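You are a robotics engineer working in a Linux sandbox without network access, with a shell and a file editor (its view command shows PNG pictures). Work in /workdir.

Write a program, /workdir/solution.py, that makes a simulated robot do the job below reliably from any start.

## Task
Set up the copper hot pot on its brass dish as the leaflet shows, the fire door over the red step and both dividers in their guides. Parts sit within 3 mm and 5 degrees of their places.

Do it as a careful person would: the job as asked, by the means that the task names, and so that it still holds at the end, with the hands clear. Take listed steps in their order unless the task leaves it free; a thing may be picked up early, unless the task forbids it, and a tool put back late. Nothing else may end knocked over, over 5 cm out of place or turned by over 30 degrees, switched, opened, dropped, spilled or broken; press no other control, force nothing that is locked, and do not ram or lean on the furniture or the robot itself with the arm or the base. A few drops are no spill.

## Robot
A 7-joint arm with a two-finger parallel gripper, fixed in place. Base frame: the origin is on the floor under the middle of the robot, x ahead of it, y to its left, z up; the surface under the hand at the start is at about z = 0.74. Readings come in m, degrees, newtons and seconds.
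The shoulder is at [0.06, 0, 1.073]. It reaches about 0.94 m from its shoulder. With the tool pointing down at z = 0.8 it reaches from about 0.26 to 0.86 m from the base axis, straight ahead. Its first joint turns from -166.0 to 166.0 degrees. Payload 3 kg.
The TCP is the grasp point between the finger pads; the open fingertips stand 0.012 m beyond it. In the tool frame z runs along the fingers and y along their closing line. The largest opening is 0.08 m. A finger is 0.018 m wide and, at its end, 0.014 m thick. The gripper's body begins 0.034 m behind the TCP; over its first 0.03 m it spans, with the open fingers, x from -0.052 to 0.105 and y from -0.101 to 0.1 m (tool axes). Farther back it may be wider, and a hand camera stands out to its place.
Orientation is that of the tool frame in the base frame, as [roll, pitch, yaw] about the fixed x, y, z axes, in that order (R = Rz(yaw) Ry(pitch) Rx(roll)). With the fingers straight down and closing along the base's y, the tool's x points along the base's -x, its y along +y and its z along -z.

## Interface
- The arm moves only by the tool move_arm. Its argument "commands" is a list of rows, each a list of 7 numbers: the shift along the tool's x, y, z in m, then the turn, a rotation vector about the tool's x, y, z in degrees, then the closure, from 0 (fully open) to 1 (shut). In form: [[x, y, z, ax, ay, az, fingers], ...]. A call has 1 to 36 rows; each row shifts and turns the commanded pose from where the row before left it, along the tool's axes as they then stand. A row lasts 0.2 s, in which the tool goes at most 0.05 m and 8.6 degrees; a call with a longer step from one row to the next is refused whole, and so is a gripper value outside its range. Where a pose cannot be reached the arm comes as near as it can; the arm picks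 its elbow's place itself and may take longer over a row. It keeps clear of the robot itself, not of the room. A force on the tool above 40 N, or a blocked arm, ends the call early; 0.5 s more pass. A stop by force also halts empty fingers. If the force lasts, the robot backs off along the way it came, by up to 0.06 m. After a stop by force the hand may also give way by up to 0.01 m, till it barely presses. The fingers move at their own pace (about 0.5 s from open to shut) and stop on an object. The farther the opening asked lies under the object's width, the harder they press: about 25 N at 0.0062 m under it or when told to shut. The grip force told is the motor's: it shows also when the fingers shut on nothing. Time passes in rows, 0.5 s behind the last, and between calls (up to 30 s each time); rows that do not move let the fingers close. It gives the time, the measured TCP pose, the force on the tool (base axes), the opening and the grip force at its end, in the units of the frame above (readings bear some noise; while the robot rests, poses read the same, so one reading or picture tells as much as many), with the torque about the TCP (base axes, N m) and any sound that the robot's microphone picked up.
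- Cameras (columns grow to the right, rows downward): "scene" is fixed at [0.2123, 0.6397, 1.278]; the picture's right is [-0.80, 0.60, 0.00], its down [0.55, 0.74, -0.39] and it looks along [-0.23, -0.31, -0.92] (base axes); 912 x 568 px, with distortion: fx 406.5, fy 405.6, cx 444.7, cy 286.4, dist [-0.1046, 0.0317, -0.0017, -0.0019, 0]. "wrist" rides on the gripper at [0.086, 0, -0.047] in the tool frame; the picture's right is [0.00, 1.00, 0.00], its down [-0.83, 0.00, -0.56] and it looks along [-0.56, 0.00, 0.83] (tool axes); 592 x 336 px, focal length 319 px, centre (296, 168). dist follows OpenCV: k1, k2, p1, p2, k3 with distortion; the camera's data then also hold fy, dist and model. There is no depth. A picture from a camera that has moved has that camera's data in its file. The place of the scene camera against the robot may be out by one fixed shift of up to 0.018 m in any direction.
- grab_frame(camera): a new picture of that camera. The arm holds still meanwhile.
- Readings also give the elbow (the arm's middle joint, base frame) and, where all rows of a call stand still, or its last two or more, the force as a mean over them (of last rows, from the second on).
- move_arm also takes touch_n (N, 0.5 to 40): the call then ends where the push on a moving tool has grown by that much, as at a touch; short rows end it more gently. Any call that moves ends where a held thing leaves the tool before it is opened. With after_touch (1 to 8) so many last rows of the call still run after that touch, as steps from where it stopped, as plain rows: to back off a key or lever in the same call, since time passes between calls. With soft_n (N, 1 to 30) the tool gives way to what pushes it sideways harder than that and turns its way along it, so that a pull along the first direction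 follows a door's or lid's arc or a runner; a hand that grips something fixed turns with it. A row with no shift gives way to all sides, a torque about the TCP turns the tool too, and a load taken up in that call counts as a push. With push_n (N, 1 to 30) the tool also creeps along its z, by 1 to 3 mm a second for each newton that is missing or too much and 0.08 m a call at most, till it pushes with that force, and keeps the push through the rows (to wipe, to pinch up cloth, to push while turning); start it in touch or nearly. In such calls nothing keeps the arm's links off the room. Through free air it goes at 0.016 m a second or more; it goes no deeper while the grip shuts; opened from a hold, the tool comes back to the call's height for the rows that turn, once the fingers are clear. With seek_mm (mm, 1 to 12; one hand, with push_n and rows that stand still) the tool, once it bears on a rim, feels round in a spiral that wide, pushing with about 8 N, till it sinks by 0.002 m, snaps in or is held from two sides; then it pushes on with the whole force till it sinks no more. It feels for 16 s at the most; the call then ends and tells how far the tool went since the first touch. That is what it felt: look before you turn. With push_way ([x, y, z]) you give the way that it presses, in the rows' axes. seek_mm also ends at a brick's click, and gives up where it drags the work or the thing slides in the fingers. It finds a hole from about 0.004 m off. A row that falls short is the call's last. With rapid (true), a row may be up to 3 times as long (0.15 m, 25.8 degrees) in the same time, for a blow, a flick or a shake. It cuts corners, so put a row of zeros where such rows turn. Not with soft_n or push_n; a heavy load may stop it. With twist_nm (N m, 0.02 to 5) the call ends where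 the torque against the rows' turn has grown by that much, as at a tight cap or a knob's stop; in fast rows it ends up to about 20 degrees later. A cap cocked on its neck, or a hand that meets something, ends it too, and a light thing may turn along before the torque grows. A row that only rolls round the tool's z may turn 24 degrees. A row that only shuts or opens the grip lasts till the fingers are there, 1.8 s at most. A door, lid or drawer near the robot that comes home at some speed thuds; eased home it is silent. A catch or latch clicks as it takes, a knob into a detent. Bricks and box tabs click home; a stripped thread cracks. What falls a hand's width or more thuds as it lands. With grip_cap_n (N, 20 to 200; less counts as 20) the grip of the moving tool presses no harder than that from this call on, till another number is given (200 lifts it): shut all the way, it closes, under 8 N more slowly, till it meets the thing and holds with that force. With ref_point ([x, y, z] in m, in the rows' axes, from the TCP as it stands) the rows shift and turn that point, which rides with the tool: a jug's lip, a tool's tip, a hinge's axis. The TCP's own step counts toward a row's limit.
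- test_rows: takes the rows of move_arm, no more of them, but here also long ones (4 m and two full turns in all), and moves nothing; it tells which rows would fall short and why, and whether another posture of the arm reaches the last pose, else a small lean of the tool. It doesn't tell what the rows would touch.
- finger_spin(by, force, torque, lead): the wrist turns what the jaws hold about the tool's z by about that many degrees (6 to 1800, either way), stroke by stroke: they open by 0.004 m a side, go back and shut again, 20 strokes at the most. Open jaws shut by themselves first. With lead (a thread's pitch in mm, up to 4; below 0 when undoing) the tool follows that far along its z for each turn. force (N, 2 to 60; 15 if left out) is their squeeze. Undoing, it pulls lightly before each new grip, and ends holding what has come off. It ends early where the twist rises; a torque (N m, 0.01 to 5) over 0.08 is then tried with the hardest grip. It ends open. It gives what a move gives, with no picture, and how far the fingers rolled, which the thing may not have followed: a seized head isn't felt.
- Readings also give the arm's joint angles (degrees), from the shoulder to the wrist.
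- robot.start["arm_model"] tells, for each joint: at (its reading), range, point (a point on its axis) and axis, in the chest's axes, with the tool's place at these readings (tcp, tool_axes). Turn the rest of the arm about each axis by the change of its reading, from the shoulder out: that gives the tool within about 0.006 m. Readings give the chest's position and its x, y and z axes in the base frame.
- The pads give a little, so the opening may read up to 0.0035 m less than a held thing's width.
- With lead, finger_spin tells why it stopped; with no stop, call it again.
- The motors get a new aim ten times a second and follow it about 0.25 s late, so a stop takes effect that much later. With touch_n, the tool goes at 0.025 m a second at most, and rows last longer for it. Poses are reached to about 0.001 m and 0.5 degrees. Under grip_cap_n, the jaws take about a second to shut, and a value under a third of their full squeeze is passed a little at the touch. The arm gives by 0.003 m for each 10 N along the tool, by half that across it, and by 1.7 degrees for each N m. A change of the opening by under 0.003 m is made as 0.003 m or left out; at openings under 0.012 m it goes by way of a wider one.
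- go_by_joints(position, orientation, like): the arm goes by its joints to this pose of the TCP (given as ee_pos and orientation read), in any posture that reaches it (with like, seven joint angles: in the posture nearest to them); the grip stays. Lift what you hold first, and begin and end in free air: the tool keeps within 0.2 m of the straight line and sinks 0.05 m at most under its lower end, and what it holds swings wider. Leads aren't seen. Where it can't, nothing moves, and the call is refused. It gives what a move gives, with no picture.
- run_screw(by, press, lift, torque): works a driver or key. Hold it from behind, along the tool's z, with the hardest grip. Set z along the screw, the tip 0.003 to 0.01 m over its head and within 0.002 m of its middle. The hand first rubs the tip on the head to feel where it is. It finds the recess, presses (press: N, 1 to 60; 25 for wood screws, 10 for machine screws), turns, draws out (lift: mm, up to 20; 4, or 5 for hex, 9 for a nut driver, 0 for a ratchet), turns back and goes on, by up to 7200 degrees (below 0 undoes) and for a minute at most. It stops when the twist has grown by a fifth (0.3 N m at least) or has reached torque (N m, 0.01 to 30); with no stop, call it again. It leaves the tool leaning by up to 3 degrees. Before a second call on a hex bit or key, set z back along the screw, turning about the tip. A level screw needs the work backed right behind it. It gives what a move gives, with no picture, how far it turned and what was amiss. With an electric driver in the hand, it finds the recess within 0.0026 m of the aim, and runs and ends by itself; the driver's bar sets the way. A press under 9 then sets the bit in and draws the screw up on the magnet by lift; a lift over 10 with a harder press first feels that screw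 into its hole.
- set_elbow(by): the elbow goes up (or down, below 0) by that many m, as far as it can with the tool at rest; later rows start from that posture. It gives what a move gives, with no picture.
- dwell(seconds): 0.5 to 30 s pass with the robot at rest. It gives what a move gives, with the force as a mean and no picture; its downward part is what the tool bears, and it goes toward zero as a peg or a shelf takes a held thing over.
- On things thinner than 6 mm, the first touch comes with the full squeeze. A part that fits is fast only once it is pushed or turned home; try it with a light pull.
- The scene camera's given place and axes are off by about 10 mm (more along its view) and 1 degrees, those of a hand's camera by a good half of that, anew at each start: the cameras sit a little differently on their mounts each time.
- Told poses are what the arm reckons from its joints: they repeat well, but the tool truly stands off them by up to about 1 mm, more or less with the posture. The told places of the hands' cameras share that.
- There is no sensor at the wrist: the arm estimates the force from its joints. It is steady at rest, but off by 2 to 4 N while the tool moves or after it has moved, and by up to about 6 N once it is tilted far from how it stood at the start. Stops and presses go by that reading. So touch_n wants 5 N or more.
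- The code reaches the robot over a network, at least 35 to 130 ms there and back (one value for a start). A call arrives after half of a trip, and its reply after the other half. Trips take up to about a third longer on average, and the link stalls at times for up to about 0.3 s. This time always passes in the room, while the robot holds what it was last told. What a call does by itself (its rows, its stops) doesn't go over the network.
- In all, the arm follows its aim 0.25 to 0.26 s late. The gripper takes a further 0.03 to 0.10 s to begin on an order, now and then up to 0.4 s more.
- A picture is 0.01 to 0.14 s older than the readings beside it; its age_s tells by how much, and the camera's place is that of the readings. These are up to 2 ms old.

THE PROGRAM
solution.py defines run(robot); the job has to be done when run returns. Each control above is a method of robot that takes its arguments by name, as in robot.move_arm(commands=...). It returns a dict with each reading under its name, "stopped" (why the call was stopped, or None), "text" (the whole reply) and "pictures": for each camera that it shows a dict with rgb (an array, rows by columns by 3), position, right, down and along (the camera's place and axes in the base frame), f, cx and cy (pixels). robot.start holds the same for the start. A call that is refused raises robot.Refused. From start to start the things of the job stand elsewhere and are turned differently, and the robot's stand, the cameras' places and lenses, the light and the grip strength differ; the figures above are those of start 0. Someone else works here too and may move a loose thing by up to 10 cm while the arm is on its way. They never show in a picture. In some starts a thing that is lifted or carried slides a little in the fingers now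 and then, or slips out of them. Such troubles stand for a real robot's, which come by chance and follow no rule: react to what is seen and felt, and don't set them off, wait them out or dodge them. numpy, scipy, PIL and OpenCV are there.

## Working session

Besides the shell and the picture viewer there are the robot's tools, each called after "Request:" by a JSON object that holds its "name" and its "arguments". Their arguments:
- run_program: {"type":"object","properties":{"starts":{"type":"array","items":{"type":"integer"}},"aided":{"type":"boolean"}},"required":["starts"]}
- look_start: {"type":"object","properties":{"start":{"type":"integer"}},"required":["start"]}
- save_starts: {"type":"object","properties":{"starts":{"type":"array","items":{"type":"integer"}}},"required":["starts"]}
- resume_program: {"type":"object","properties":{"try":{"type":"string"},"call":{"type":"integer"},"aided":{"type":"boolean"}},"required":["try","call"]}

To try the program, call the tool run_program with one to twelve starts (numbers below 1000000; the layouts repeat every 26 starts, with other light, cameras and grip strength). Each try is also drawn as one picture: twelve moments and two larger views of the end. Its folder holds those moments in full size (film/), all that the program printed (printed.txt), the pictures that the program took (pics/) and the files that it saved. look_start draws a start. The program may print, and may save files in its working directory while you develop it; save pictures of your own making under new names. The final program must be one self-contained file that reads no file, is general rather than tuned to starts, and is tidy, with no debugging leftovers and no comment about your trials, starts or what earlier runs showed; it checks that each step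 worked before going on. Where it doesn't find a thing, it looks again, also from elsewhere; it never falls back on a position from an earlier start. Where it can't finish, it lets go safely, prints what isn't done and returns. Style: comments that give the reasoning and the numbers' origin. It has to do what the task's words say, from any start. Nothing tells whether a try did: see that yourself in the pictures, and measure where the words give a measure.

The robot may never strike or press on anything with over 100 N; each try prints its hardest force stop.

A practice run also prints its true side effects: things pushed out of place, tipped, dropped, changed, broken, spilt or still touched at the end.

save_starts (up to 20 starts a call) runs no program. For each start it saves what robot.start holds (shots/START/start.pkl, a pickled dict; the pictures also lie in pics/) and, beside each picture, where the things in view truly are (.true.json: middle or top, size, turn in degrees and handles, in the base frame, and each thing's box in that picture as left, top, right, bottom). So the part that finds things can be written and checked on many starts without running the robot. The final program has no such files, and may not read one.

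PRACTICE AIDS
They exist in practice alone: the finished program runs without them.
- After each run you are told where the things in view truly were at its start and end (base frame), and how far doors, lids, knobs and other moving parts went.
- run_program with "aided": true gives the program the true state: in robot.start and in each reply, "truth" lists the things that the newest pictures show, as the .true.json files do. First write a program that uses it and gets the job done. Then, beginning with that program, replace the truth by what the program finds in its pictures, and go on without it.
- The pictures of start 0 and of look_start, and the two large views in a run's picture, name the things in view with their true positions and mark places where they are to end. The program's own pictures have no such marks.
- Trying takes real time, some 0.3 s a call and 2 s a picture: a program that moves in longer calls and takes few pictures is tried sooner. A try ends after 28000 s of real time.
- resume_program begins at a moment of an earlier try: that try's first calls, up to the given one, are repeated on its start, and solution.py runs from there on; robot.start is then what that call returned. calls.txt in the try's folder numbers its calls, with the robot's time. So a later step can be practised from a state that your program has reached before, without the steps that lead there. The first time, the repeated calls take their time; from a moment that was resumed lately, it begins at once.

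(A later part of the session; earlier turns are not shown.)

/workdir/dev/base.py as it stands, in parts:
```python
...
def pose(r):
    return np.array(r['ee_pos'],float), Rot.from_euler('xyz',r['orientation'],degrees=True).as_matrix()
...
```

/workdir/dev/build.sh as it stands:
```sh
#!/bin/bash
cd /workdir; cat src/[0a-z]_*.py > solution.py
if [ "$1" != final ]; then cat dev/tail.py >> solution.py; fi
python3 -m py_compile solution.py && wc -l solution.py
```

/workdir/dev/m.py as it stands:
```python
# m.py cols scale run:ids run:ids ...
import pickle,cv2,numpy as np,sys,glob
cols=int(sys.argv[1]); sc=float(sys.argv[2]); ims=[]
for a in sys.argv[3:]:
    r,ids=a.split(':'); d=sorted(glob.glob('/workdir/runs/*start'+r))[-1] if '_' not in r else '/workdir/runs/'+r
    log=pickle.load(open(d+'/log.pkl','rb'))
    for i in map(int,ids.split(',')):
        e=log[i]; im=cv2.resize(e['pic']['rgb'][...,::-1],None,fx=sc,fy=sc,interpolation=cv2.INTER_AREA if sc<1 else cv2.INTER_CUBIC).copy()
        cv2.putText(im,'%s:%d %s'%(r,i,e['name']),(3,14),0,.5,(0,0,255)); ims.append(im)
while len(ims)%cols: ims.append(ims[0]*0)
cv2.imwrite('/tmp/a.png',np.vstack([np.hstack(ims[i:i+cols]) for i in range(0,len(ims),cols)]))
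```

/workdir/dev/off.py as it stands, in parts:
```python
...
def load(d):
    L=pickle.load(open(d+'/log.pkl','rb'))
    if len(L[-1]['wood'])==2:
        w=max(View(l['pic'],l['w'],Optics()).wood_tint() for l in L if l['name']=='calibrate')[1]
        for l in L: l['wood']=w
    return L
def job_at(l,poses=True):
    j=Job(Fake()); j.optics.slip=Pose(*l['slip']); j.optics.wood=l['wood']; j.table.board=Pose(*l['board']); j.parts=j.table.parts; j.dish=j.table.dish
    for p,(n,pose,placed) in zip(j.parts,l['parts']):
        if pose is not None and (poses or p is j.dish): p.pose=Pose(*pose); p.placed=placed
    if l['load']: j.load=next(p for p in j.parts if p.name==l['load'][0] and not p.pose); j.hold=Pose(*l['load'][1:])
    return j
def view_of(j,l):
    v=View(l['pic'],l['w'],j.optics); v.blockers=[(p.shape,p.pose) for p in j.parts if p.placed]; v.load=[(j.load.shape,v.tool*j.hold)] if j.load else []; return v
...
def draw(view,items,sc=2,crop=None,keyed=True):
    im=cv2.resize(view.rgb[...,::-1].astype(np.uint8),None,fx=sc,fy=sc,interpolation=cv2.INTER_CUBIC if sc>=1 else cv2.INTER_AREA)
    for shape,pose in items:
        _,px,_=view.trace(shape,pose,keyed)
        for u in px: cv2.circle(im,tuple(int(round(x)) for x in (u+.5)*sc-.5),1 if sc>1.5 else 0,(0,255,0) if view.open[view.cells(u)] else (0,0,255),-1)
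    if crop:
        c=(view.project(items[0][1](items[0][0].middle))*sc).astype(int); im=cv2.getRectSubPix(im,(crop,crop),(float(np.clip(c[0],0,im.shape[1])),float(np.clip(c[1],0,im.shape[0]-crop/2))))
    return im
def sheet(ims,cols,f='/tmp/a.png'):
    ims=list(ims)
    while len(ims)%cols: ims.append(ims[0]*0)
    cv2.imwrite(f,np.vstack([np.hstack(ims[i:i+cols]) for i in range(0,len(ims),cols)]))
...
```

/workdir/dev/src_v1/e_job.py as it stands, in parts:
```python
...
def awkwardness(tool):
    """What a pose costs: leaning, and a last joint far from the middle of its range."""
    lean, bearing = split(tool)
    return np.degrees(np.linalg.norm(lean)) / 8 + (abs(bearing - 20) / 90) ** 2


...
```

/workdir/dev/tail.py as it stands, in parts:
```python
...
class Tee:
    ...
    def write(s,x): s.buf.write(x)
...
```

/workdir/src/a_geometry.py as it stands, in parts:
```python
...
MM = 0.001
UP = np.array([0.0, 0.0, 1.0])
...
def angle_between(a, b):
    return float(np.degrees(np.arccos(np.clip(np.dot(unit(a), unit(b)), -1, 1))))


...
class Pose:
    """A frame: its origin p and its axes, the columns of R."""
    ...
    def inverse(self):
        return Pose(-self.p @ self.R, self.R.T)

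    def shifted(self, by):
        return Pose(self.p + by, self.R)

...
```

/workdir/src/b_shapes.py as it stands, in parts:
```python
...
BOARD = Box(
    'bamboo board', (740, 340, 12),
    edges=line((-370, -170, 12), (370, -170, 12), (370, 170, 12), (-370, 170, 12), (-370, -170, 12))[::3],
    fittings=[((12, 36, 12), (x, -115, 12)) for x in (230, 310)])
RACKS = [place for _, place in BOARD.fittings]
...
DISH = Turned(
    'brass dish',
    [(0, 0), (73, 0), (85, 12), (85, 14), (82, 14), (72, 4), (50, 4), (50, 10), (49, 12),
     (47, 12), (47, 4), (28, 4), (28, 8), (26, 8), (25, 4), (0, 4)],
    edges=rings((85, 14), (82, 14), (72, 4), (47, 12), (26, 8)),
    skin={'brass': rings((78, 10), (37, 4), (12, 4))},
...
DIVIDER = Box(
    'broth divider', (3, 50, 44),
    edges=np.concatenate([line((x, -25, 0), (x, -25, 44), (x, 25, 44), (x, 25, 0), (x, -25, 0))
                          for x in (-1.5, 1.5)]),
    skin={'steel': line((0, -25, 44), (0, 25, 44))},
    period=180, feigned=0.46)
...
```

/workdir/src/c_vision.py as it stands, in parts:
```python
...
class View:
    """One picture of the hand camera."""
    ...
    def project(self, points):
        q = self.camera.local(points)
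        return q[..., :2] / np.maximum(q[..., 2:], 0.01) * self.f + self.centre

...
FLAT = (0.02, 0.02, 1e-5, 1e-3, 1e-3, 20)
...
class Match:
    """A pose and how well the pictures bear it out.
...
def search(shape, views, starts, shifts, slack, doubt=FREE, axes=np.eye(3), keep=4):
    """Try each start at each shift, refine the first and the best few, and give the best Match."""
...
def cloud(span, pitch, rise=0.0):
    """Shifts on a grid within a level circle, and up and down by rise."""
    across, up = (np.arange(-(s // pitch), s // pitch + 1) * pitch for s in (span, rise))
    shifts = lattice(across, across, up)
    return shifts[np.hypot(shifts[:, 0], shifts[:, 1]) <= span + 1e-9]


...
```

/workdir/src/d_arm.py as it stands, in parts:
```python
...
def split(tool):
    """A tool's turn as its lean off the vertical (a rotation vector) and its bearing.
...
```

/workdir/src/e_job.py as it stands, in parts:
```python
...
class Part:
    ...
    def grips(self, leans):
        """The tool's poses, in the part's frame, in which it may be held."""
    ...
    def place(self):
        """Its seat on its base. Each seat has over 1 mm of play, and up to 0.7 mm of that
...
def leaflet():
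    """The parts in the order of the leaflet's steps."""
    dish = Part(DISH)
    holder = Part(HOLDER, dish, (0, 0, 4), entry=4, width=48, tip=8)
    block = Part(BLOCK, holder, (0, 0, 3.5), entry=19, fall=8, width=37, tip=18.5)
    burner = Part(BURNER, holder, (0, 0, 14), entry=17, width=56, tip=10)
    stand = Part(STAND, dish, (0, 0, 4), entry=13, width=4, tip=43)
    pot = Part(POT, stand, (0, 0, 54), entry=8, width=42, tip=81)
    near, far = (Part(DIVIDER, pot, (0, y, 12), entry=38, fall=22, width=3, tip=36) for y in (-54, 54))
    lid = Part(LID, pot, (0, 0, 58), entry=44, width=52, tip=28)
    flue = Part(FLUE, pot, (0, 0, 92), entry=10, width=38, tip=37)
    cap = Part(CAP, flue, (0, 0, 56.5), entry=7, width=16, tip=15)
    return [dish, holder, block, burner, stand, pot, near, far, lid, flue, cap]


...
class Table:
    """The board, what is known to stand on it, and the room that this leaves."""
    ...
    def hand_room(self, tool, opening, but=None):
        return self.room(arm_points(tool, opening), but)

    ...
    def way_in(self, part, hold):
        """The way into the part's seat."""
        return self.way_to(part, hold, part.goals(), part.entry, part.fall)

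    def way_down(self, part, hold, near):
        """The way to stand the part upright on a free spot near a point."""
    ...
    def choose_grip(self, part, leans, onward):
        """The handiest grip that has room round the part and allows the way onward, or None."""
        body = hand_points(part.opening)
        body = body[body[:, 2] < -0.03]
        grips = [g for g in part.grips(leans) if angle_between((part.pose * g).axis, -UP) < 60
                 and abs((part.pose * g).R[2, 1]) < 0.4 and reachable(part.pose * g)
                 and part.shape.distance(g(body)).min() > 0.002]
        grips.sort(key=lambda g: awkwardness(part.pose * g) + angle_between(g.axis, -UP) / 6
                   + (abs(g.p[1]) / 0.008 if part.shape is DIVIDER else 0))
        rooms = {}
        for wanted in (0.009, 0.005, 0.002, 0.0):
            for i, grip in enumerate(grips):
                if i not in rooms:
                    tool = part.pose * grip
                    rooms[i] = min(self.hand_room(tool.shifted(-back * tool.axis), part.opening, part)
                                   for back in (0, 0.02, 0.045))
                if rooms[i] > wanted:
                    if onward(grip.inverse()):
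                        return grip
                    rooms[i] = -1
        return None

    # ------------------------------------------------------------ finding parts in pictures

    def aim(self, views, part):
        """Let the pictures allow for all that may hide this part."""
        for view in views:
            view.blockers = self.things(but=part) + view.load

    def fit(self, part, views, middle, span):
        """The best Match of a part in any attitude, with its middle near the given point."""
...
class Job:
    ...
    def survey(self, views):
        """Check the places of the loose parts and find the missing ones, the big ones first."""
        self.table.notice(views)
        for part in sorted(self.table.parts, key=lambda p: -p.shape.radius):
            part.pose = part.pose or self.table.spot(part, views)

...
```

Request:
{"name": "run_program", "arguments": {"starts": [124,107]}}

```text
start 124: the program ran to its end; ended at 378 s after 179 calls; force stops 0; side effects: none; picture: runs/016_start124/film.png
truly, at the start (base frame, m): fuel holder middle [0.214, 0.532, 0.763], turned 50.0 degrees; fuel block middle [0.279, 0.506, 0.766], turned -45.0 degrees; burner ring middle [0.337, 0.448, 0.765], turned -45.0 degrees; fire stand middle [0.127, 0.634, 0.783], turned 175.0 degrees; copper pot middle [0.32, 0.726, 0.803], turned -53.0 degrees; broth divider middle [0.532, 0.26, 0.774], turned -45.0 degrees; broth divider middle [0.588, 0.204, 0.774], turned -45.0 degrees; ring lid middle [0.712, 0.387, 0.77], turned -9.0 degrees; flue pipe middle [0.464, 0.356, 0.783], turned -125.0 degrees; damper cap middle [0.383, 0.346, 0.766], turned -136.0 degrees; bamboo board middle [0.45, 0.504, 0.752], turned -45.0 degrees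; brass dish middle [0.482, 0.536, 0.76], turned -45.0 degrees
truly, at the end (base frame, m): fuel holder middle [0.216, 0.546, 0.763], turned 45.0 degrees; fuel block middle [0.279, 0.506, 0.766], turned -45.0 degrees; burner ring middle [0.337, 0.448, 0.765], turned -45.0 degrees; fire stand middle [0.127, 0.634, 0.783], turned 175.0 degrees; copper pot middle [0.32, 0.726, 0.803], turned -53.0 degrees; broth divider middle [0.532, 0.26, 0.774], turned -45.0 degrees; broth divider middle [0.588, 0.204, 0.774], turned -45.0 degrees; ring lid middle [0.712, 0.387, 0.77], turned -9.0 degrees; flue pipe middle [0.464, 0.356, 0.783], turned -125.0 degrees; damper cap middle [0.383, 0.346, 0.766], turned -136.0 degrees; bamboo board middle [0.45, 0.504, 0.752], turned -45.0 degrees; brass dish middle [0.482, 0.536, 0.76], turned -45.0 degrees
put_down fuel holder, call 29
put_down fuel holder, call 45
put_down fuel holder, call 61
put_down fuel holder, call 77
put_down fuel holder, call 93
put_down fuel holder, call 109
put_down fuel holder, call 125
put_down fuel holder, call 141
put_down fuel holder, call 157
put_down fuel holder, call 173
Not done. Not in place: fuel holder, fuel block, burner ring, fire stand, copper pot, broth divider, broth divider, ring lid, flue pipe, damper cap
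cpu 70 s, 49 pictures

start 107: the program ran to its end; ended at 381 s after 179 calls; force stops 0; side effects: none; picture: runs/016_start107/film.png
truly, at the start (base frame, m): fuel holder middle [0.014, 0.48, 0.763], turned 17.0 degrees; fuel block middle [0.09, 0.467, 0.766], turned 12.0 degrees; burner ring middle [0.231, 0.47, 0.765], turned 25.0 degrees; fire stand middle [-0.099, 0.499, 0.781], turned 170.0 degrees; copper pot middle [0.03, 0.691, 0.803], turned 0.0 degrees; broth divider middle [0.492, 0.51, 0.774], turned 0.0 degrees; broth divider middle [0.572, 0.51, 0.774], turned 0.0 degrees; ring lid middle [0.496, 0.707, 0.77], turned -4.0 degrees; flue pipe middle [0.44, 0.51, 0.783], turned 146.0 degrees; damper cap middle [0.336, 0.538, 0.766], turned -76.0 degrees; bamboo board middle [0.262, 0.625, 0.752], turned 0.0 degrees; brass dish middle [0.262, 0.67, 0.76], turned 0.0 degrees
truly, at the end (base frame, m): fuel holder middle [0.007, 0.49, 0.763], turned 18.0 degrees; fuel block middle [0.09, 0.467, 0.766], turned 12.0 degrees; burner ring middle [0.231, 0.47, 0.765], turned 25.0 degrees; fire stand middle [-0.099, 0.498, 0.781], turned 170.0 degrees; copper pot middle [0.03, 0.691, 0.803], turned 0.0 degrees; broth divider middle [0.492, 0.51, 0.774], turned 0.0 degrees; broth divider middle [0.572, 0.51, 0.774], turned 0.0 degrees; ring lid middle [0.496, 0.707, 0.77], turned -4.0 degrees; flue pipe middle [0.44, 0.51, 0.783], turned 146.0 degrees; damper cap middle [0.336, 0.538, 0.766], turned -76.0 degrees; bamboo board middle [0.262, 0.625, 0.752], turned 0.0 degrees; brass dish middle [0.262, 0.67, 0.76], turned 0.0 degrees; hot pot leaflet middle [0.09, 0.939, 0.873], turned -4.0 degrees
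put_down fuel holder, call 29
put_down fuel holder, call 45
put_down fuel holder, call 61
put_down fuel holder, call 77
put_down fuel holder, call 93
put_down fuel holder, call 109
put_down fuel holder, call 125
put_down fuel holder, call 141
put_down fuel holder, call 157
put_down fuel holder, call 173
Not done. Not in place: fuel holder, fuel block, burner ring, fire stand, copper pot, broth divider, broth divider, ring lid, flue pipe, damper cap
cpu 63 s, 49 pictures
```

```bash
cd /workdir && cat > dev/o6.py <<'E'
# offline planning through the whole job on each layout
exec(open('/workdir/dev/off.py').read())
runs={int(d.split('start')[1])%26:d for d in sorted(glob.glob('/workdir/runs/01[1-3]_start*'))}
keys=sorted(runs)
if len(sys.argv)>1: keys=keys[int(sys.argv[1])::2]
os.makedirs('/workdir/dev/cache',exist_ok=True)
def layout(k):
    f='/workdir/dev/cache/%d.pkl'%k
    if not os.path.exists(f):
        L=load(runs[k]); ls=[l for l in L if l['name']=='overview'][:3]
        j=job_at(ls[-1],False); T=j.table; vs=[View(l['pic'],l['w'],j.optics) for l in ls]
        T.board=search(BOARD,vs,[T.board],cloud(.02,.004),.004,FLAT).pose; j.survey(vs)
        pickle.dump(((T.board.p,T.board.R),[(p.pose.p,p.pose.R) for p in T.parts]),open(f,'wb'))
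    b,ps=pickle.load(open(f,'rb')); T=Table(); T.board=Pose(*b)
    for p,q in zip(T.parts,ps): p.pose=Pose(*q)
    for p,r in zip([p for p in T.parts if p.shape is DIVIDER],RACKS): p.pose=T.board*r
    T.dish.placed=True
    return T
if __name__=='__main__':
  for k in keys:
    T=layout(k); o='%2d'%k; t0=time.time()
    for p in T.parts[1:]:
        g=T.choose_grip(p,range(-48,49,8),lambda h:T.way_in(p,h))
        if not g:
            g=T.choose_grip(p,range(-96,97,8),lambda h:T.way_down(p,h,p.middle)); o+=' [%s %s]'%(p.name,'regrip' if g else 'STUCK'); p.pose=p.place()
        else:
            goal,short=T.way_in(p,g.inverse()); o+=' %s %.0f°/%.0f/%.0f'%(p.name[-4:],angle_between((p.pose*g).axis,-UP),short*1000,1000*T.hand_room(p.pose*g,p.opening,p)); p.pose=goal
        p.placed=True
    print(o,'%.0fs'%(time.time()-t0),flush=True)
E
timeout 100 python3 - <<'E'
__name__='x'
exec(open('/workdir/dev/o6.py').read())
T=layout(3); p=T.parts[1]
for tip in (8,8.5,9,9.5,10):
    p.tip=tip*MM; g=p.grips([0])
    print(tip,'best room at the seat %.2f mm'%max(1000*T.hand_room(p.place()*x,p.opening,p) for x in g))
E
sed -i 's/entry=4, width=48, tip=8)/entry=4, width=48, tip=10)/' src/e_job.py
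(python3 dev/o6.py 0 > /tmp/o0.txt 2>&1 &  python3 dev/o6.py 1 > /tmp/o1.txt 2>&1; wait); cat /tmp/o0.txt /tmp/o1.txt | sort -n | cut -c1-200
```

```text
8 best room at the seat 0.00 mm
8.5 best room at the seat 0.50 mm
9 best room at the seat 1.00 mm
9.5 best room at the seat 1.50 mm
10 best room at the seat 2.00 mm
 0 lder 1°/0/8 lock 16°/0/14 ring 0°/0/9 tand 1°/0/25  pot 0°/0/81 ider 0°/0/20 ider 0°/0/24  lid 25°/0/20 pipe 0°/0/29  cap 8°/0/13 2s
 1 lder 1°/0/9 lock 1°/1/17 ring 0°/0/9 tand 10°/0/45  pot 0°/0/81 ider 0°/0/19 ider 0°/0/24  lid 0°/0/27 pipe 0°/0/28  cap 1°/0/15 2s
 2 lder 0°/0/5 lock 21°/0/16 ring 2°/0/9 tand 1°/0/43  pot 0°/0/80 ider 0°/0/14 ider 0°/0/22  lid 1°/0/27 pipe 0°/0/27  cap 1°/0/14 2s
 3 lder 2°/0/9 lock 0°/1/20 ring 0°/0/10 tand 11°/0/36  pot 0°/0/81 ider 24°/21/9 ider 0°/0/22  lid 17°/0/10 pipe 0°/0/25  cap 9°/0/11 2s
 4 lder 7°/0/10 lock 1°/1/18 ring 8°/0/9 tand 9°/0/39  pot 0°/0/80 ider 0°/0/18 ider 0°/0/23  lid 0°/0/28 pipe 0°/0/33  cap 1°/0/14 2s
 5 lder 1°/0/8 lock 0°/1/10 ring 0°/0/10 tand 0°/0/25  pot 0°/0/80 ider 0°/0/24 ider 0°/0/24  lid 32°/0/27 pipe 3°/0/27  cap 16°/0/13 2s
 6 lder 2°/0/7 lock 21°/0/16 ring 1°/0/9 tand 0°/0/29  pot 0°/0/79 ider 0°/0/24 ider 0°/0/24  lid 24°/0/28 pipe 8°/0/18  cap 5°/0/10 2s
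 7 lder 2°/0/3 lock 29°/1/14 ring 2°/0/10 tand 1°/0/27  pot 0°/0/80 ider 8°/11/2 ider 0°/0/20  lid 17°/0/27 pipe 0°/0/24  cap 10°/0/11 2s
 8 lder 2°/0/8 lock 3°/1/17 ring 4°/0/11 tand 0°/0/38  pot 0°/0/80 ider 0°/0/20 ider 0°/0/24  lid 40°/0/11 pipe 0°/0/19  cap 2°/0/14 2s
 9 lder 2°/0/8 lock 1°/1/18 ring 1°/0/9 tand 0°/0/25  pot 0°/0/81 ider 0°/0/24 ider 0°/0/24  lid 32°/0/20 pipe 0°/0/26  cap 3°/0/9 2s
10 lder 1°/0/8 [fuel block regrip] ring 1°/0/9 tand 11°/0/47  pot 0°/0/80 ider 0°/0/20 ider 0°/0/24  lid 1°/0/27 pipe 0°/0/35  cap 9°/0/12 2s
11 lder 8°/0/9 lock 25°/1/12 ring 8°/0/9 tand 0°/0/36  pot 0°/0/80 ider 0°/0/24 ider 0°/0/24  lid 0°/0/27 pipe 0°/0/24  cap 1°/0/14 1s
12 lder 2°/0/8 lock 1°/1/18 ring 0°/0/10 tand 0°/0/26  pot 8°/0/81 ider 0°/0/20 ider 0°/0/24  lid 0°/0/27 pipe 0°/0/35  cap 20°/0/13 2s
13 lder 1°/0/4 lock 0°/1/17 ring 0°/0/10 tand 0°/0/25  pot 0°/0/80 ider 8°/11/4 ider 0°/0/19  lid 40°/0/12 pipe 0°/0/25  cap 0°/0/15 2s
14 lder 9°/0/10 lock 23°/1/10 ring 1°/0/9 tand 0°/0/43  pot 0°/0/81 ider 0°/0/18 ider 0°/0/24  lid 1°/0/25 pipe 0°/0/30  cap 2°/0/10 1s
15 lder 9°/0/9 lock 1°/1/18 ring 1°/0/9 tand 9°/0/36  pot 0°/0/81 ider 0°/0/24 ider 0°/0/24  lid 1°/0/27 pipe 0°/0/36  cap 3°/0/10 2s
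16 lder 16°/0/8 lock 22°/1/13 ring 1°/0/10 tand 0°/0/26  pot 0°/0/81 ider 8°/3/6 ider 0°/0/19  lid 0°/0/26 pipe 0°/0/25  cap 1°/0/15 2s
17 lder 1°/0/8 lock 1°/1/17 ring 17°/0/10 tand 0°/0/43  pot 0°/0/80 ider 0°/0/20 ider 0°/0/24  lid 16°/0/27 pipe 0°/0/37  cap 1°/0/15 2s
18 lder 41°/0/9 lock 29°/1/15 ring 1°/0/10 tand 0°/0/35  pot 0°/0/80 ider 24°/0/10 ider 8°/11/24  lid 32°/0/27 pipe 0°/0/25  cap 1°/0/14 2s
19 lder 1°/0/9 lock 1°/1/10 ring 0°/0/9 tand 7°/0/41  pot 8°/0/81 ider 0°/0/24 ider 0°/0/24  lid 0°/0/27 pipe 24°/0/12  cap 18°/0/10 2s
20 lder 1°/0/9 lock 0°/1/18 ring 0°/0/9 tand 0°/0/38  pot 0°/0/81 ider 0°/0/20 ider 0°/0/24  lid 0°/0/28 pipe 0°/0/30  cap 1°/0/14 1s
21 lder 1°/0/9 lock 8°/0/12 ring 0°/0/9 tand 0°/0/43  pot 0°/0/80 ider 0°/0/24 ider 0°/0/24  lid 0°/0/26 pipe 24°/0/23  cap 14°/0/15 1s
22 lder 2°/0/8 lock 9°/0/11 ring 0°/0/9 tand 9°/0/40  pot 0°/0/80 ider 0°/0/21 ider 0°/0/24  lid 0°/0/27 pipe 0°/0/37  cap 2°/0/14 2s
23 lder 2°/0/9 lock 1°/1/20 ring 0°/0/9 tand 0°/0/42  pot 0°/0/80 ider 0°/0/20 ider 0°/0/24  lid 16°/0/28 pipe 0°/0/33  cap 2°/0/11 2s
24 lder 1°/0/8 lock 0°/1/16 ring 0°/0/9 tand 0°/0/40  pot 0°/0/80 ider 0°/0/24 ider 0°/0/24  lid 26°/0/27 pipe 8°/0/14  cap 1°/0/15 2s
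25 lder 24°/0/9 lock 0°/1/18 ring 1°/0/9 tand 0°/0/17  pot 0°/0/80 ider 0°/0/9 ider 0°/0/24  lid 0°/0/28 pipe 0°/0/25  cap 14°/0/16 1s
```

```bash
cd /workdir && grep -n "tip=10)" src/e_job.py | head -2 && python3 - <<'E'
s=open('/workdir/src/e_job.py').read()
a=s.index("        grips.sort(key=lambda g: awkwardness(part.pose * g)"); b=s.index("    # ------------------------------------------------------------ finding parts in pictures")
s=s[:a]+'''        costs = [awkwardness(part.pose * g) + angle_between(g.axis, -UP) / 6
                 + (abs(g.p[1]) / 0.008 if part.shape is DIVIDER else 0) for g in grips]
        least, best = np.inf, None
        for cost, grip in sorted(zip(costs, grips), key=lambda c: c[0]):
            if cost >= least:
                break
            tool = part.pose * grip
            room = min(self.hand_room(tool.shifted(-back * tool.axis), part.opening, part)
                       for back in (0, 0.02, 0.045))
            # Places are known to about 1.5 mm. So 3 mm of room cost as much as a lean of
            # 14 degrees or a fall of 12 mm into the seat, and 8 mm cost nothing.
            cost += max(8 - room / MM, 0) ** 2 / 6
            way = room > 0 and cost < least and onward(grip.inverse())
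            if way and cost + way[1] / 0.003 < least:
                least, best = cost + way[1] / 0.003, grip
        return best

'''+s[b:]
open('/workdir/src/e_job.py','w').write(s)
E
(python3 dev/o6.py 0 > /tmp/o0.txt 2>&1 &  python3 dev/o6.py 1 > /tmp/o1.txt 2>&1; wait); cat /tmp/o0.txt /tmp/o1.txt | sort -n | grep -E "^ ?(3|7|8|13|16|18|19|25|10) |STUCK|Error" | cut -c1-200; dev/build.sh
```

```text
77:    holder = Part(HOLDER, dish, (0, 0, 4), entry=4, width=48, tip=10)
79:    burner = Part(BURNER, holder, (0, 0, 14), entry=17, width=56, tip=10)
 3 lder 2°/0/9 lock 0°/1/20 ring 0°/0/10 tand 11°/0/36  pot 0°/0/81 ider 0°/0/5 ider 0°/0/22  lid 17°/0/10 pipe 0°/0/25  cap 9°/0/11 1s
 7 lder 2°/0/3 lock 29°/1/14 ring 2°/0/8 tand 1°/0/27  pot 0°/0/80 ider 0°/0/2 ider 0°/0/20  lid 17°/0/27 pipe 0°/0/24  cap 10°/0/9 1s
 8 lder 2°/0/8 lock 3°/1/17 ring 2°/0/9 tand 0°/0/38  pot 0°/0/80 ider 0°/0/20 ider 0°/0/24  lid 40°/0/11 pipe 0°/0/19  cap 2°/0/14 1s
10 lder 1°/0/8 [fuel block regrip] ring 1°/0/9 tand 11°/0/47  pot 0°/0/80 ider 0°/0/20 ider 0°/0/24  lid 1°/0/27 pipe 0°/0/35  cap 9°/0/12 1s
13 lder 1°/0/4 lock 0°/1/17 ring 0°/0/10 tand 0°/0/25  pot 0°/0/80 ider 8°/11/4 ider 0°/0/19  lid 40°/0/12 pipe 0°/0/25  cap 0°/0/15 1s
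16 lder 1°/0/5 lock 22°/1/13 ring 1°/0/10 tand 0°/0/26  pot 0°/0/81 ider 8°/3/6 ider 0°/0/19  lid 0°/0/26 pipe 0°/0/25  cap 1°/0/15 1s
18 lder 1°/0/9 lock 29°/1/15 ring 1°/0/10 tand 0°/0/35  pot 0°/0/80 ider 0°/0/5 ider 16°/2/23  lid 32°/0/27 pipe 0°/0/25  cap 1°/0/14 1s
19 lder 1°/0/9 lock 1°/1/10 ring 0°/0/9 tand 7°/0/41  pot 8°/0/81 ider 0°/0/24 ider 0°/0/24  lid 0°/0/27 pipe 8°/0/6  cap 18°/0/10 1s
25 lder 0°/0/9 lock 0°/1/18 ring 1°/0/9 tand 0°/0/17  pot 0°/0/80 ider 0°/0/9 ider 0°/0/24  lid 0°/0/28 pipe 0°/0/25  cap 14°/0/16 1s
1603 solution.py
```

Request:
{"name": "run_program", "arguments": {"starts": [150,133]}}

```text
start 150: the program ran to its end; ended at 953 s after 345 calls; force stops 0; side effects: none; picture: runs/017_start150/film.png
truly, at the start (base frame, m): fuel holder middle [0.214, 0.532, 0.763], turned 50.0 degrees; fuel block middle [0.279, 0.506, 0.766], turned -45.0 degrees; burner ring middle [0.337, 0.448, 0.765], turned -45.0 degrees; fire stand middle [0.127, 0.634, 0.783], turned 175.0 degrees; copper pot middle [0.32, 0.726, 0.803], turned -53.0 degrees; broth divider middle [0.532, 0.26, 0.774], turned -45.0 degrees; broth divider middle [0.588, 0.204, 0.774], turned -45.0 degrees; ring lid middle [0.712, 0.387, 0.77], turned -9.0 degrees; flue pipe middle [0.464, 0.356, 0.783], turned -125.0 degrees; damper cap middle [0.383, 0.346, 0.766], turned -136.0 degrees; bamboo board middle [0.45, 0.504, 0.752], turned -45.0 degrees; brass dish middle [0.482, 0.536, 0.76], turned -45.0 degrees
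truly, at the end (base frame, m): fuel holder middle [0.277, 0.538, 0.777], turned 38.0 degrees; fuel block middle [0.28, 0.504, 0.766], turned -44.0 degrees; burner ring middle [0.337, 0.448, 0.765], turned -45.0 degrees; fire stand middle [0.127, 0.634, 0.783], turned 175.0 degrees; copper pot middle [0.32, 0.726, 0.803], turned -53.0 degrees; broth divider middle [0.532, 0.26, 0.774], turned -45.0 degrees; broth divider middle [0.588, 0.204, 0.774], turned -45.0 degrees; ring lid middle [0.712, 0.387, 0.77], turned -9.0 degrees; flue pipe middle [0.464, 0.356, 0.783], turned -125.0 degrees; damper cap middle [0.383, 0.346, 0.766], turned -136.0 degrees
   [call 30 t=71] STOP stopped in row 6: the held thing left the tool; the commanded pose is  at [0.3272, 0.5343, 0.818]
fuel holder: it slipped out of the fingers
seek fuel holder, call 31 pic 13
survey misses ['fuel holder']
seek fuel holder, call 51 pic 23
survey misses ['fuel holder']
survey misses ['fuel holder']
seek fuel holder, call 77 pic 36
survey misses ['fuel holder']
survey misses ['fuel holder']
fuel holder: its pictures do not agree
seek fuel holder, call 104 pic 49
survey misses ['fuel holder']
survey misses ['fuel holder']
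survey misses ['fuel holder']
fuel holder: it is nowhere to be seen
seek fuel holder, call 127 pic 60
seek fuel holder, call 141 pic 67
survey misses ['fuel holder']
survey misses ['fuel holder']
survey misses ['fuel holder']
fuel holder: it is nowhere to be seen
seek fuel holder, call 164 pic 78
survey misses ['fuel holder']
seek fuel holder, call 184 pic 88
survey misses ['fuel holder']
seek fuel holder, call 204 pic 98
survey misses ['fuel holder']
survey misses ['fuel holder']
survey misses ['fuel holder']
cpu 327 s, 164 pictures

start 133: the program ran to its end; ended at 2720 s after 635 calls; force stops 0; side effects: none; picture: runs/017_start133/film.png
truly, at the start (base frame, m): fuel holder middle [0.014, 0.48, 0.763], turned 17.0 degrees; fuel block middle [0.09, 0.467, 0.766], turned 12.0 degrees; burner ring middle [0.231, 0.47, 0.765], turned 25.0 degrees; fire stand middle [-0.099, 0.499, 0.781], turned 170.0 degrees; copper pot middle [0.03, 0.691, 0.803], turned 0.0 degrees; broth divider middle [0.492, 0.51, 0.774], turned 0.0 degrees; broth divider middle [0.572, 0.51, 0.774], turned 0.0 degrees; ring lid middle [0.496, 0.707, 0.77], turned -4.0 degrees; flue pipe middle [0.44, 0.51, 0.783], turned 146.0 degrees; damper cap middle [0.336, 0.538, 0.766], turned -76.0 degrees; bamboo board middle [0.262, 0.625, 0.752], turned 0.0 degrees; brass dish middle [0.262, 0.67, 0.76], turned 0.0 degrees
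truly, at the end (base frame, m): fuel holder middle [0.261, 0.669, 0.768], turned -27.0 degrees; burner ring middle [0.262, 0.67, 0.784], turned 25.0 degrees; fire stand middle [0.262, 0.67, 0.788], turned 0.0 degrees; copper pot middle [0.263, 0.669, 0.862], turned 0.0 degrees; broth divider middle [0.492, 0.51, 0.774], turned 0.0 degrees; broth divider middle [0.572, 0.51, 0.774], turned 0.0 degrees; ring lid middle [0.496, 0.707, 0.77], turned -4.0 degrees; flue pipe middle [0.44, 0.51, 0.783], turned 146.0 degrees; damper cap middle [0.336, 0.538, 0.766], turned -76.0 degrees; bamboo board middle [0.262, 0.625, 0.752], turned 0.0 degrees; brass dish middle [0.262, 0.67, 0.76], turned 0.0 degrees
brass dish: it has been moved
broth divider: things round it have changed
put_down broth divider, call 136
seek fuel holder, call 142 pic 49
survey misses ['brass dish', 'fuel block', 'fire stand', 'copper pot']
seek fuel block, call 152 pic 54
survey misses ['fuel block', 'fire stand', 'copper pot']
fuel holder: it has been moved
survey misses ['fuel block', 'fire stand', 'copper pot']
survey misses ['fuel block', 'fire stand', 'copper pot']
seek fire stand, call 174 pic 65
fuel holder: it has been moved
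survey misses ['fuel block', 'fire stand', 'copper pot']
fuel holder: it has been moved
survey misses ['fuel block', 'fire stand', 'copper pot']
survey misses ['fuel block', 'fire stand', 'copper pot']
seek copper pot, call 196 pic 76
burner ring: it has been moved
fuel holder: it has been moved
survey misses ['fuel block', 'fire stand', 'copper pot']
fuel holder: it has been moved
survey misses ['fuel block', 'fire stand', 'copper pot']
survey misses ['fuel block', 'fire stand', 'copper pot']
seek fuel holder, call 226 pic 91
survey misses ['fuel block', 'fire stand', 'copper pot']
seek fuel holder, call 240 pic 98
survey misses ['fuel block', 'fire stand', 'copper pot']
fuel holder: its pictures do not agree
seek fuel holder, call 255 pic 105
survey misses ['fuel block', 'fire stand', 'copper pot']
cpu 3349 s, 291 pictures
```

```bash
cd /workdir && sed -n 1,60p runs/017_start150/full.txt | grep -v "   survey" | cut -c1-170 | head -30; grep -E "^   (seek|locate)" runs/017_start150/full.txt | head -12; python3 dev/m.py 3 0.9 150:13,14,21,22,16 133:47; grep -B12 "dish: it has been moved" runs/017_start133/full.txt | head -14 | cut -c1-170
```

```text
   calib    brass dish    at [482.5 535.9 759.1] tilt 0.0 yaw -44.6/None
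   slip [-0.5  3.  -7.9] [-0.4  0.9 -0.4] wood [0.18, 0.39, 4.5]
== fuel holder  call 18 pic 9 t=37
   locate   fuel holder   at [214.7 532.3 762.6] tilt 0.8 e0.65 c1.00 s1.00
   feel pick_up: short 1.2 lean 1 bearing 31 [-0.4, -0.6, 0.0]
   seen hold (array([-0.3, -0.1, -0.6]), 0.6)
   fall 0
   [call 30 t=71] STOP stopped in row 6: the held thing left the tool; the commanded pose is  at [0.3272, 0.5343, 0.818]
fuel holder: it slipped out of the fingers
== fuel holder  call 31 pic 13 t=73
seek fuel holder, call 31 pic 13
survey misses ['fuel holder']
   seek     fuel holder   at [786.9 299.5 758.9] tilt 86.3
seek fuel holder, call 51 pic 23
survey misses ['fuel holder']
survey misses ['fuel holder']
   locate   fuel holder   at [214.7 532.3 762.6] tilt 0.8 e0.65 c1.00 s1.00
   seek     fuel holder   at [786.9 299.5 758.9] tilt 86.3
   seek     fuel holder   at [256.3 420.1 766.1] tilt 86.8
   seek     fuel holder   at [255.5 420.5 762.1] tilt 86.8
   seek fuel holder NONE
   seek     fuel holder   at [476.8 190.  764.5] tilt 94.8
   seek fuel holder NONE
   seek     fuel holder   at [759.2 271.7 762. ] tilt 86.4
   seek     fuel holder   at [806.6 319.6 760.2] tilt 86.7
   seek fuel holder NONE
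   seek fuel holder NONE
   seek fuel holder NONE
   fall 0
   seen hold (array([-0. , -0.2, -0.9]), 0.3)
   feel put_in: short 3.0 lean 0 bearing 32 [-1.2, -1.0, -4.2]
== copper pot  call 119 pic 42 t=260
   locate   copper pot    at [260.  670.3 860.4] tilt 0.1 yaw 0.2/None e0.82 c0.84 s1.00
   off place [-1.1  0.2 -0.2] tilt 0.1 rel dish [-1.6  0.5 58.4]
== broth divider  call 123 pic 44 t=267
   locate   broth divider at [492.1 509.8 772.1] tilt 1.1 yaw 0.3/None e0.66 c1.00 s0.99
   feel pick_up: short 1.2 lean 1 bearing 41 [0.0, 0.5, -0.3]
   seen hold None
   fall 0
   seen hold None
brass dish: it has been moved
```

View /tmp/a.png

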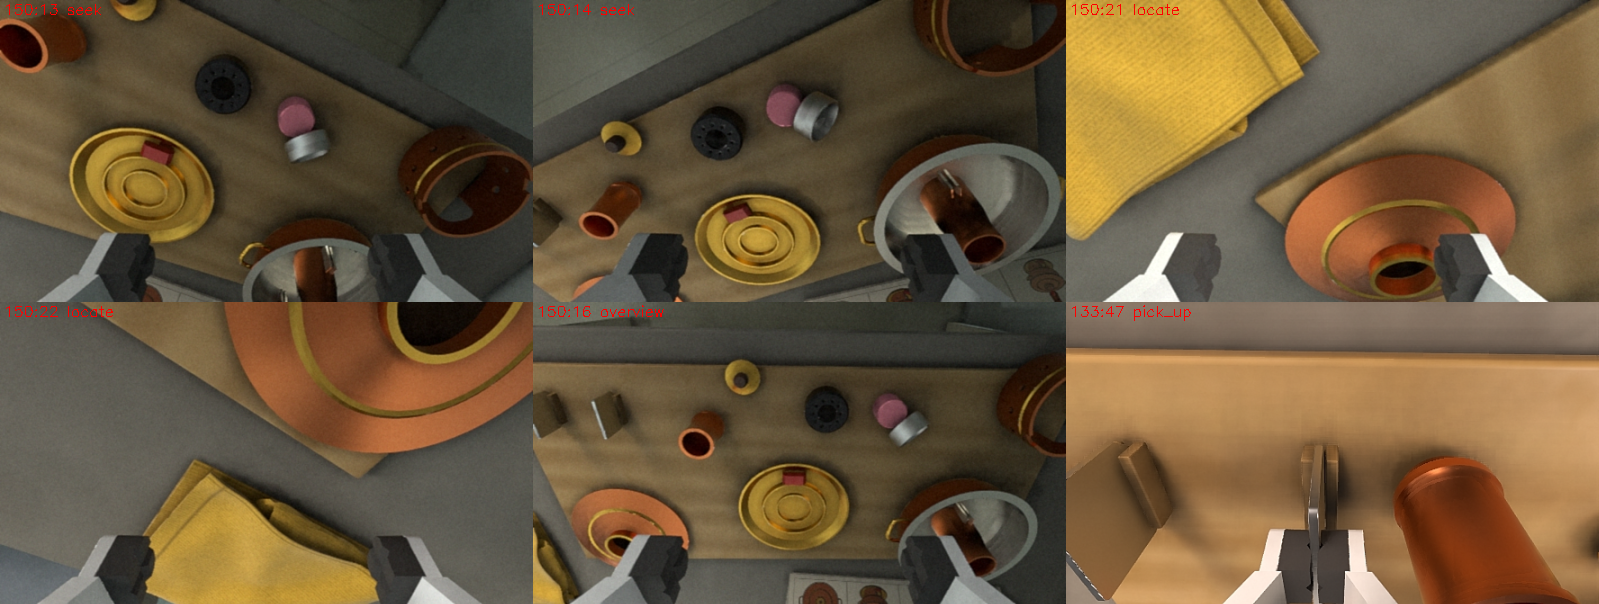

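```bash
cd /workdir && cat > /tmp/t.py <<'E'
exec(open('/workdir/dev/off.py').read())
ims=[]
L=load('/workdir/runs/015_start98')
ids=[i for i,l in enumerate(L) if l['part']=='broth divider' and l['name'] in('locate','pick_up')]
for i in ids[6:9]:
    j=job_at(L[i]); v=view_of(j,L[i]); r=j.table.board*RACKS[0]
    im=cv2.resize(v.rgb[...,::-1].astype(np.uint8),None,fx=4,fy=4,interpolation=cv2.INTER_CUBIC)
    for x in (-6,-2,2,6):
        for y in (-18,18): cv2.circle(im,tuple(((v.project(r(np.array([x,y,12])*MM))+.5)*4).astype(int)),2,(0,255,0),-1)
    ims.append(cv2.getRectSubPix(im,(400,400),tuple(v.project(r(UP*.008))*4)))
L=load('/workdir/runs/017_start133'); l=L[48]; j=job_at(l); v=view_of(j,l); j.table.aim([v],j.dish); m=Match(DISH,j.dish.pose,[v]); print(l['name'],m.count,m.seen,m.edges,m.colour)
ims.append(cv2.resize(draw(v,[(DISH,j.dish.pose)],2),(400,400),interpolation=cv2.INTER_AREA))
sheet(ims,4)
E
python3 /tmp/t.py
```

```text
put_in 100 0.9900990099009901 0.6687942432316331 0.0
```

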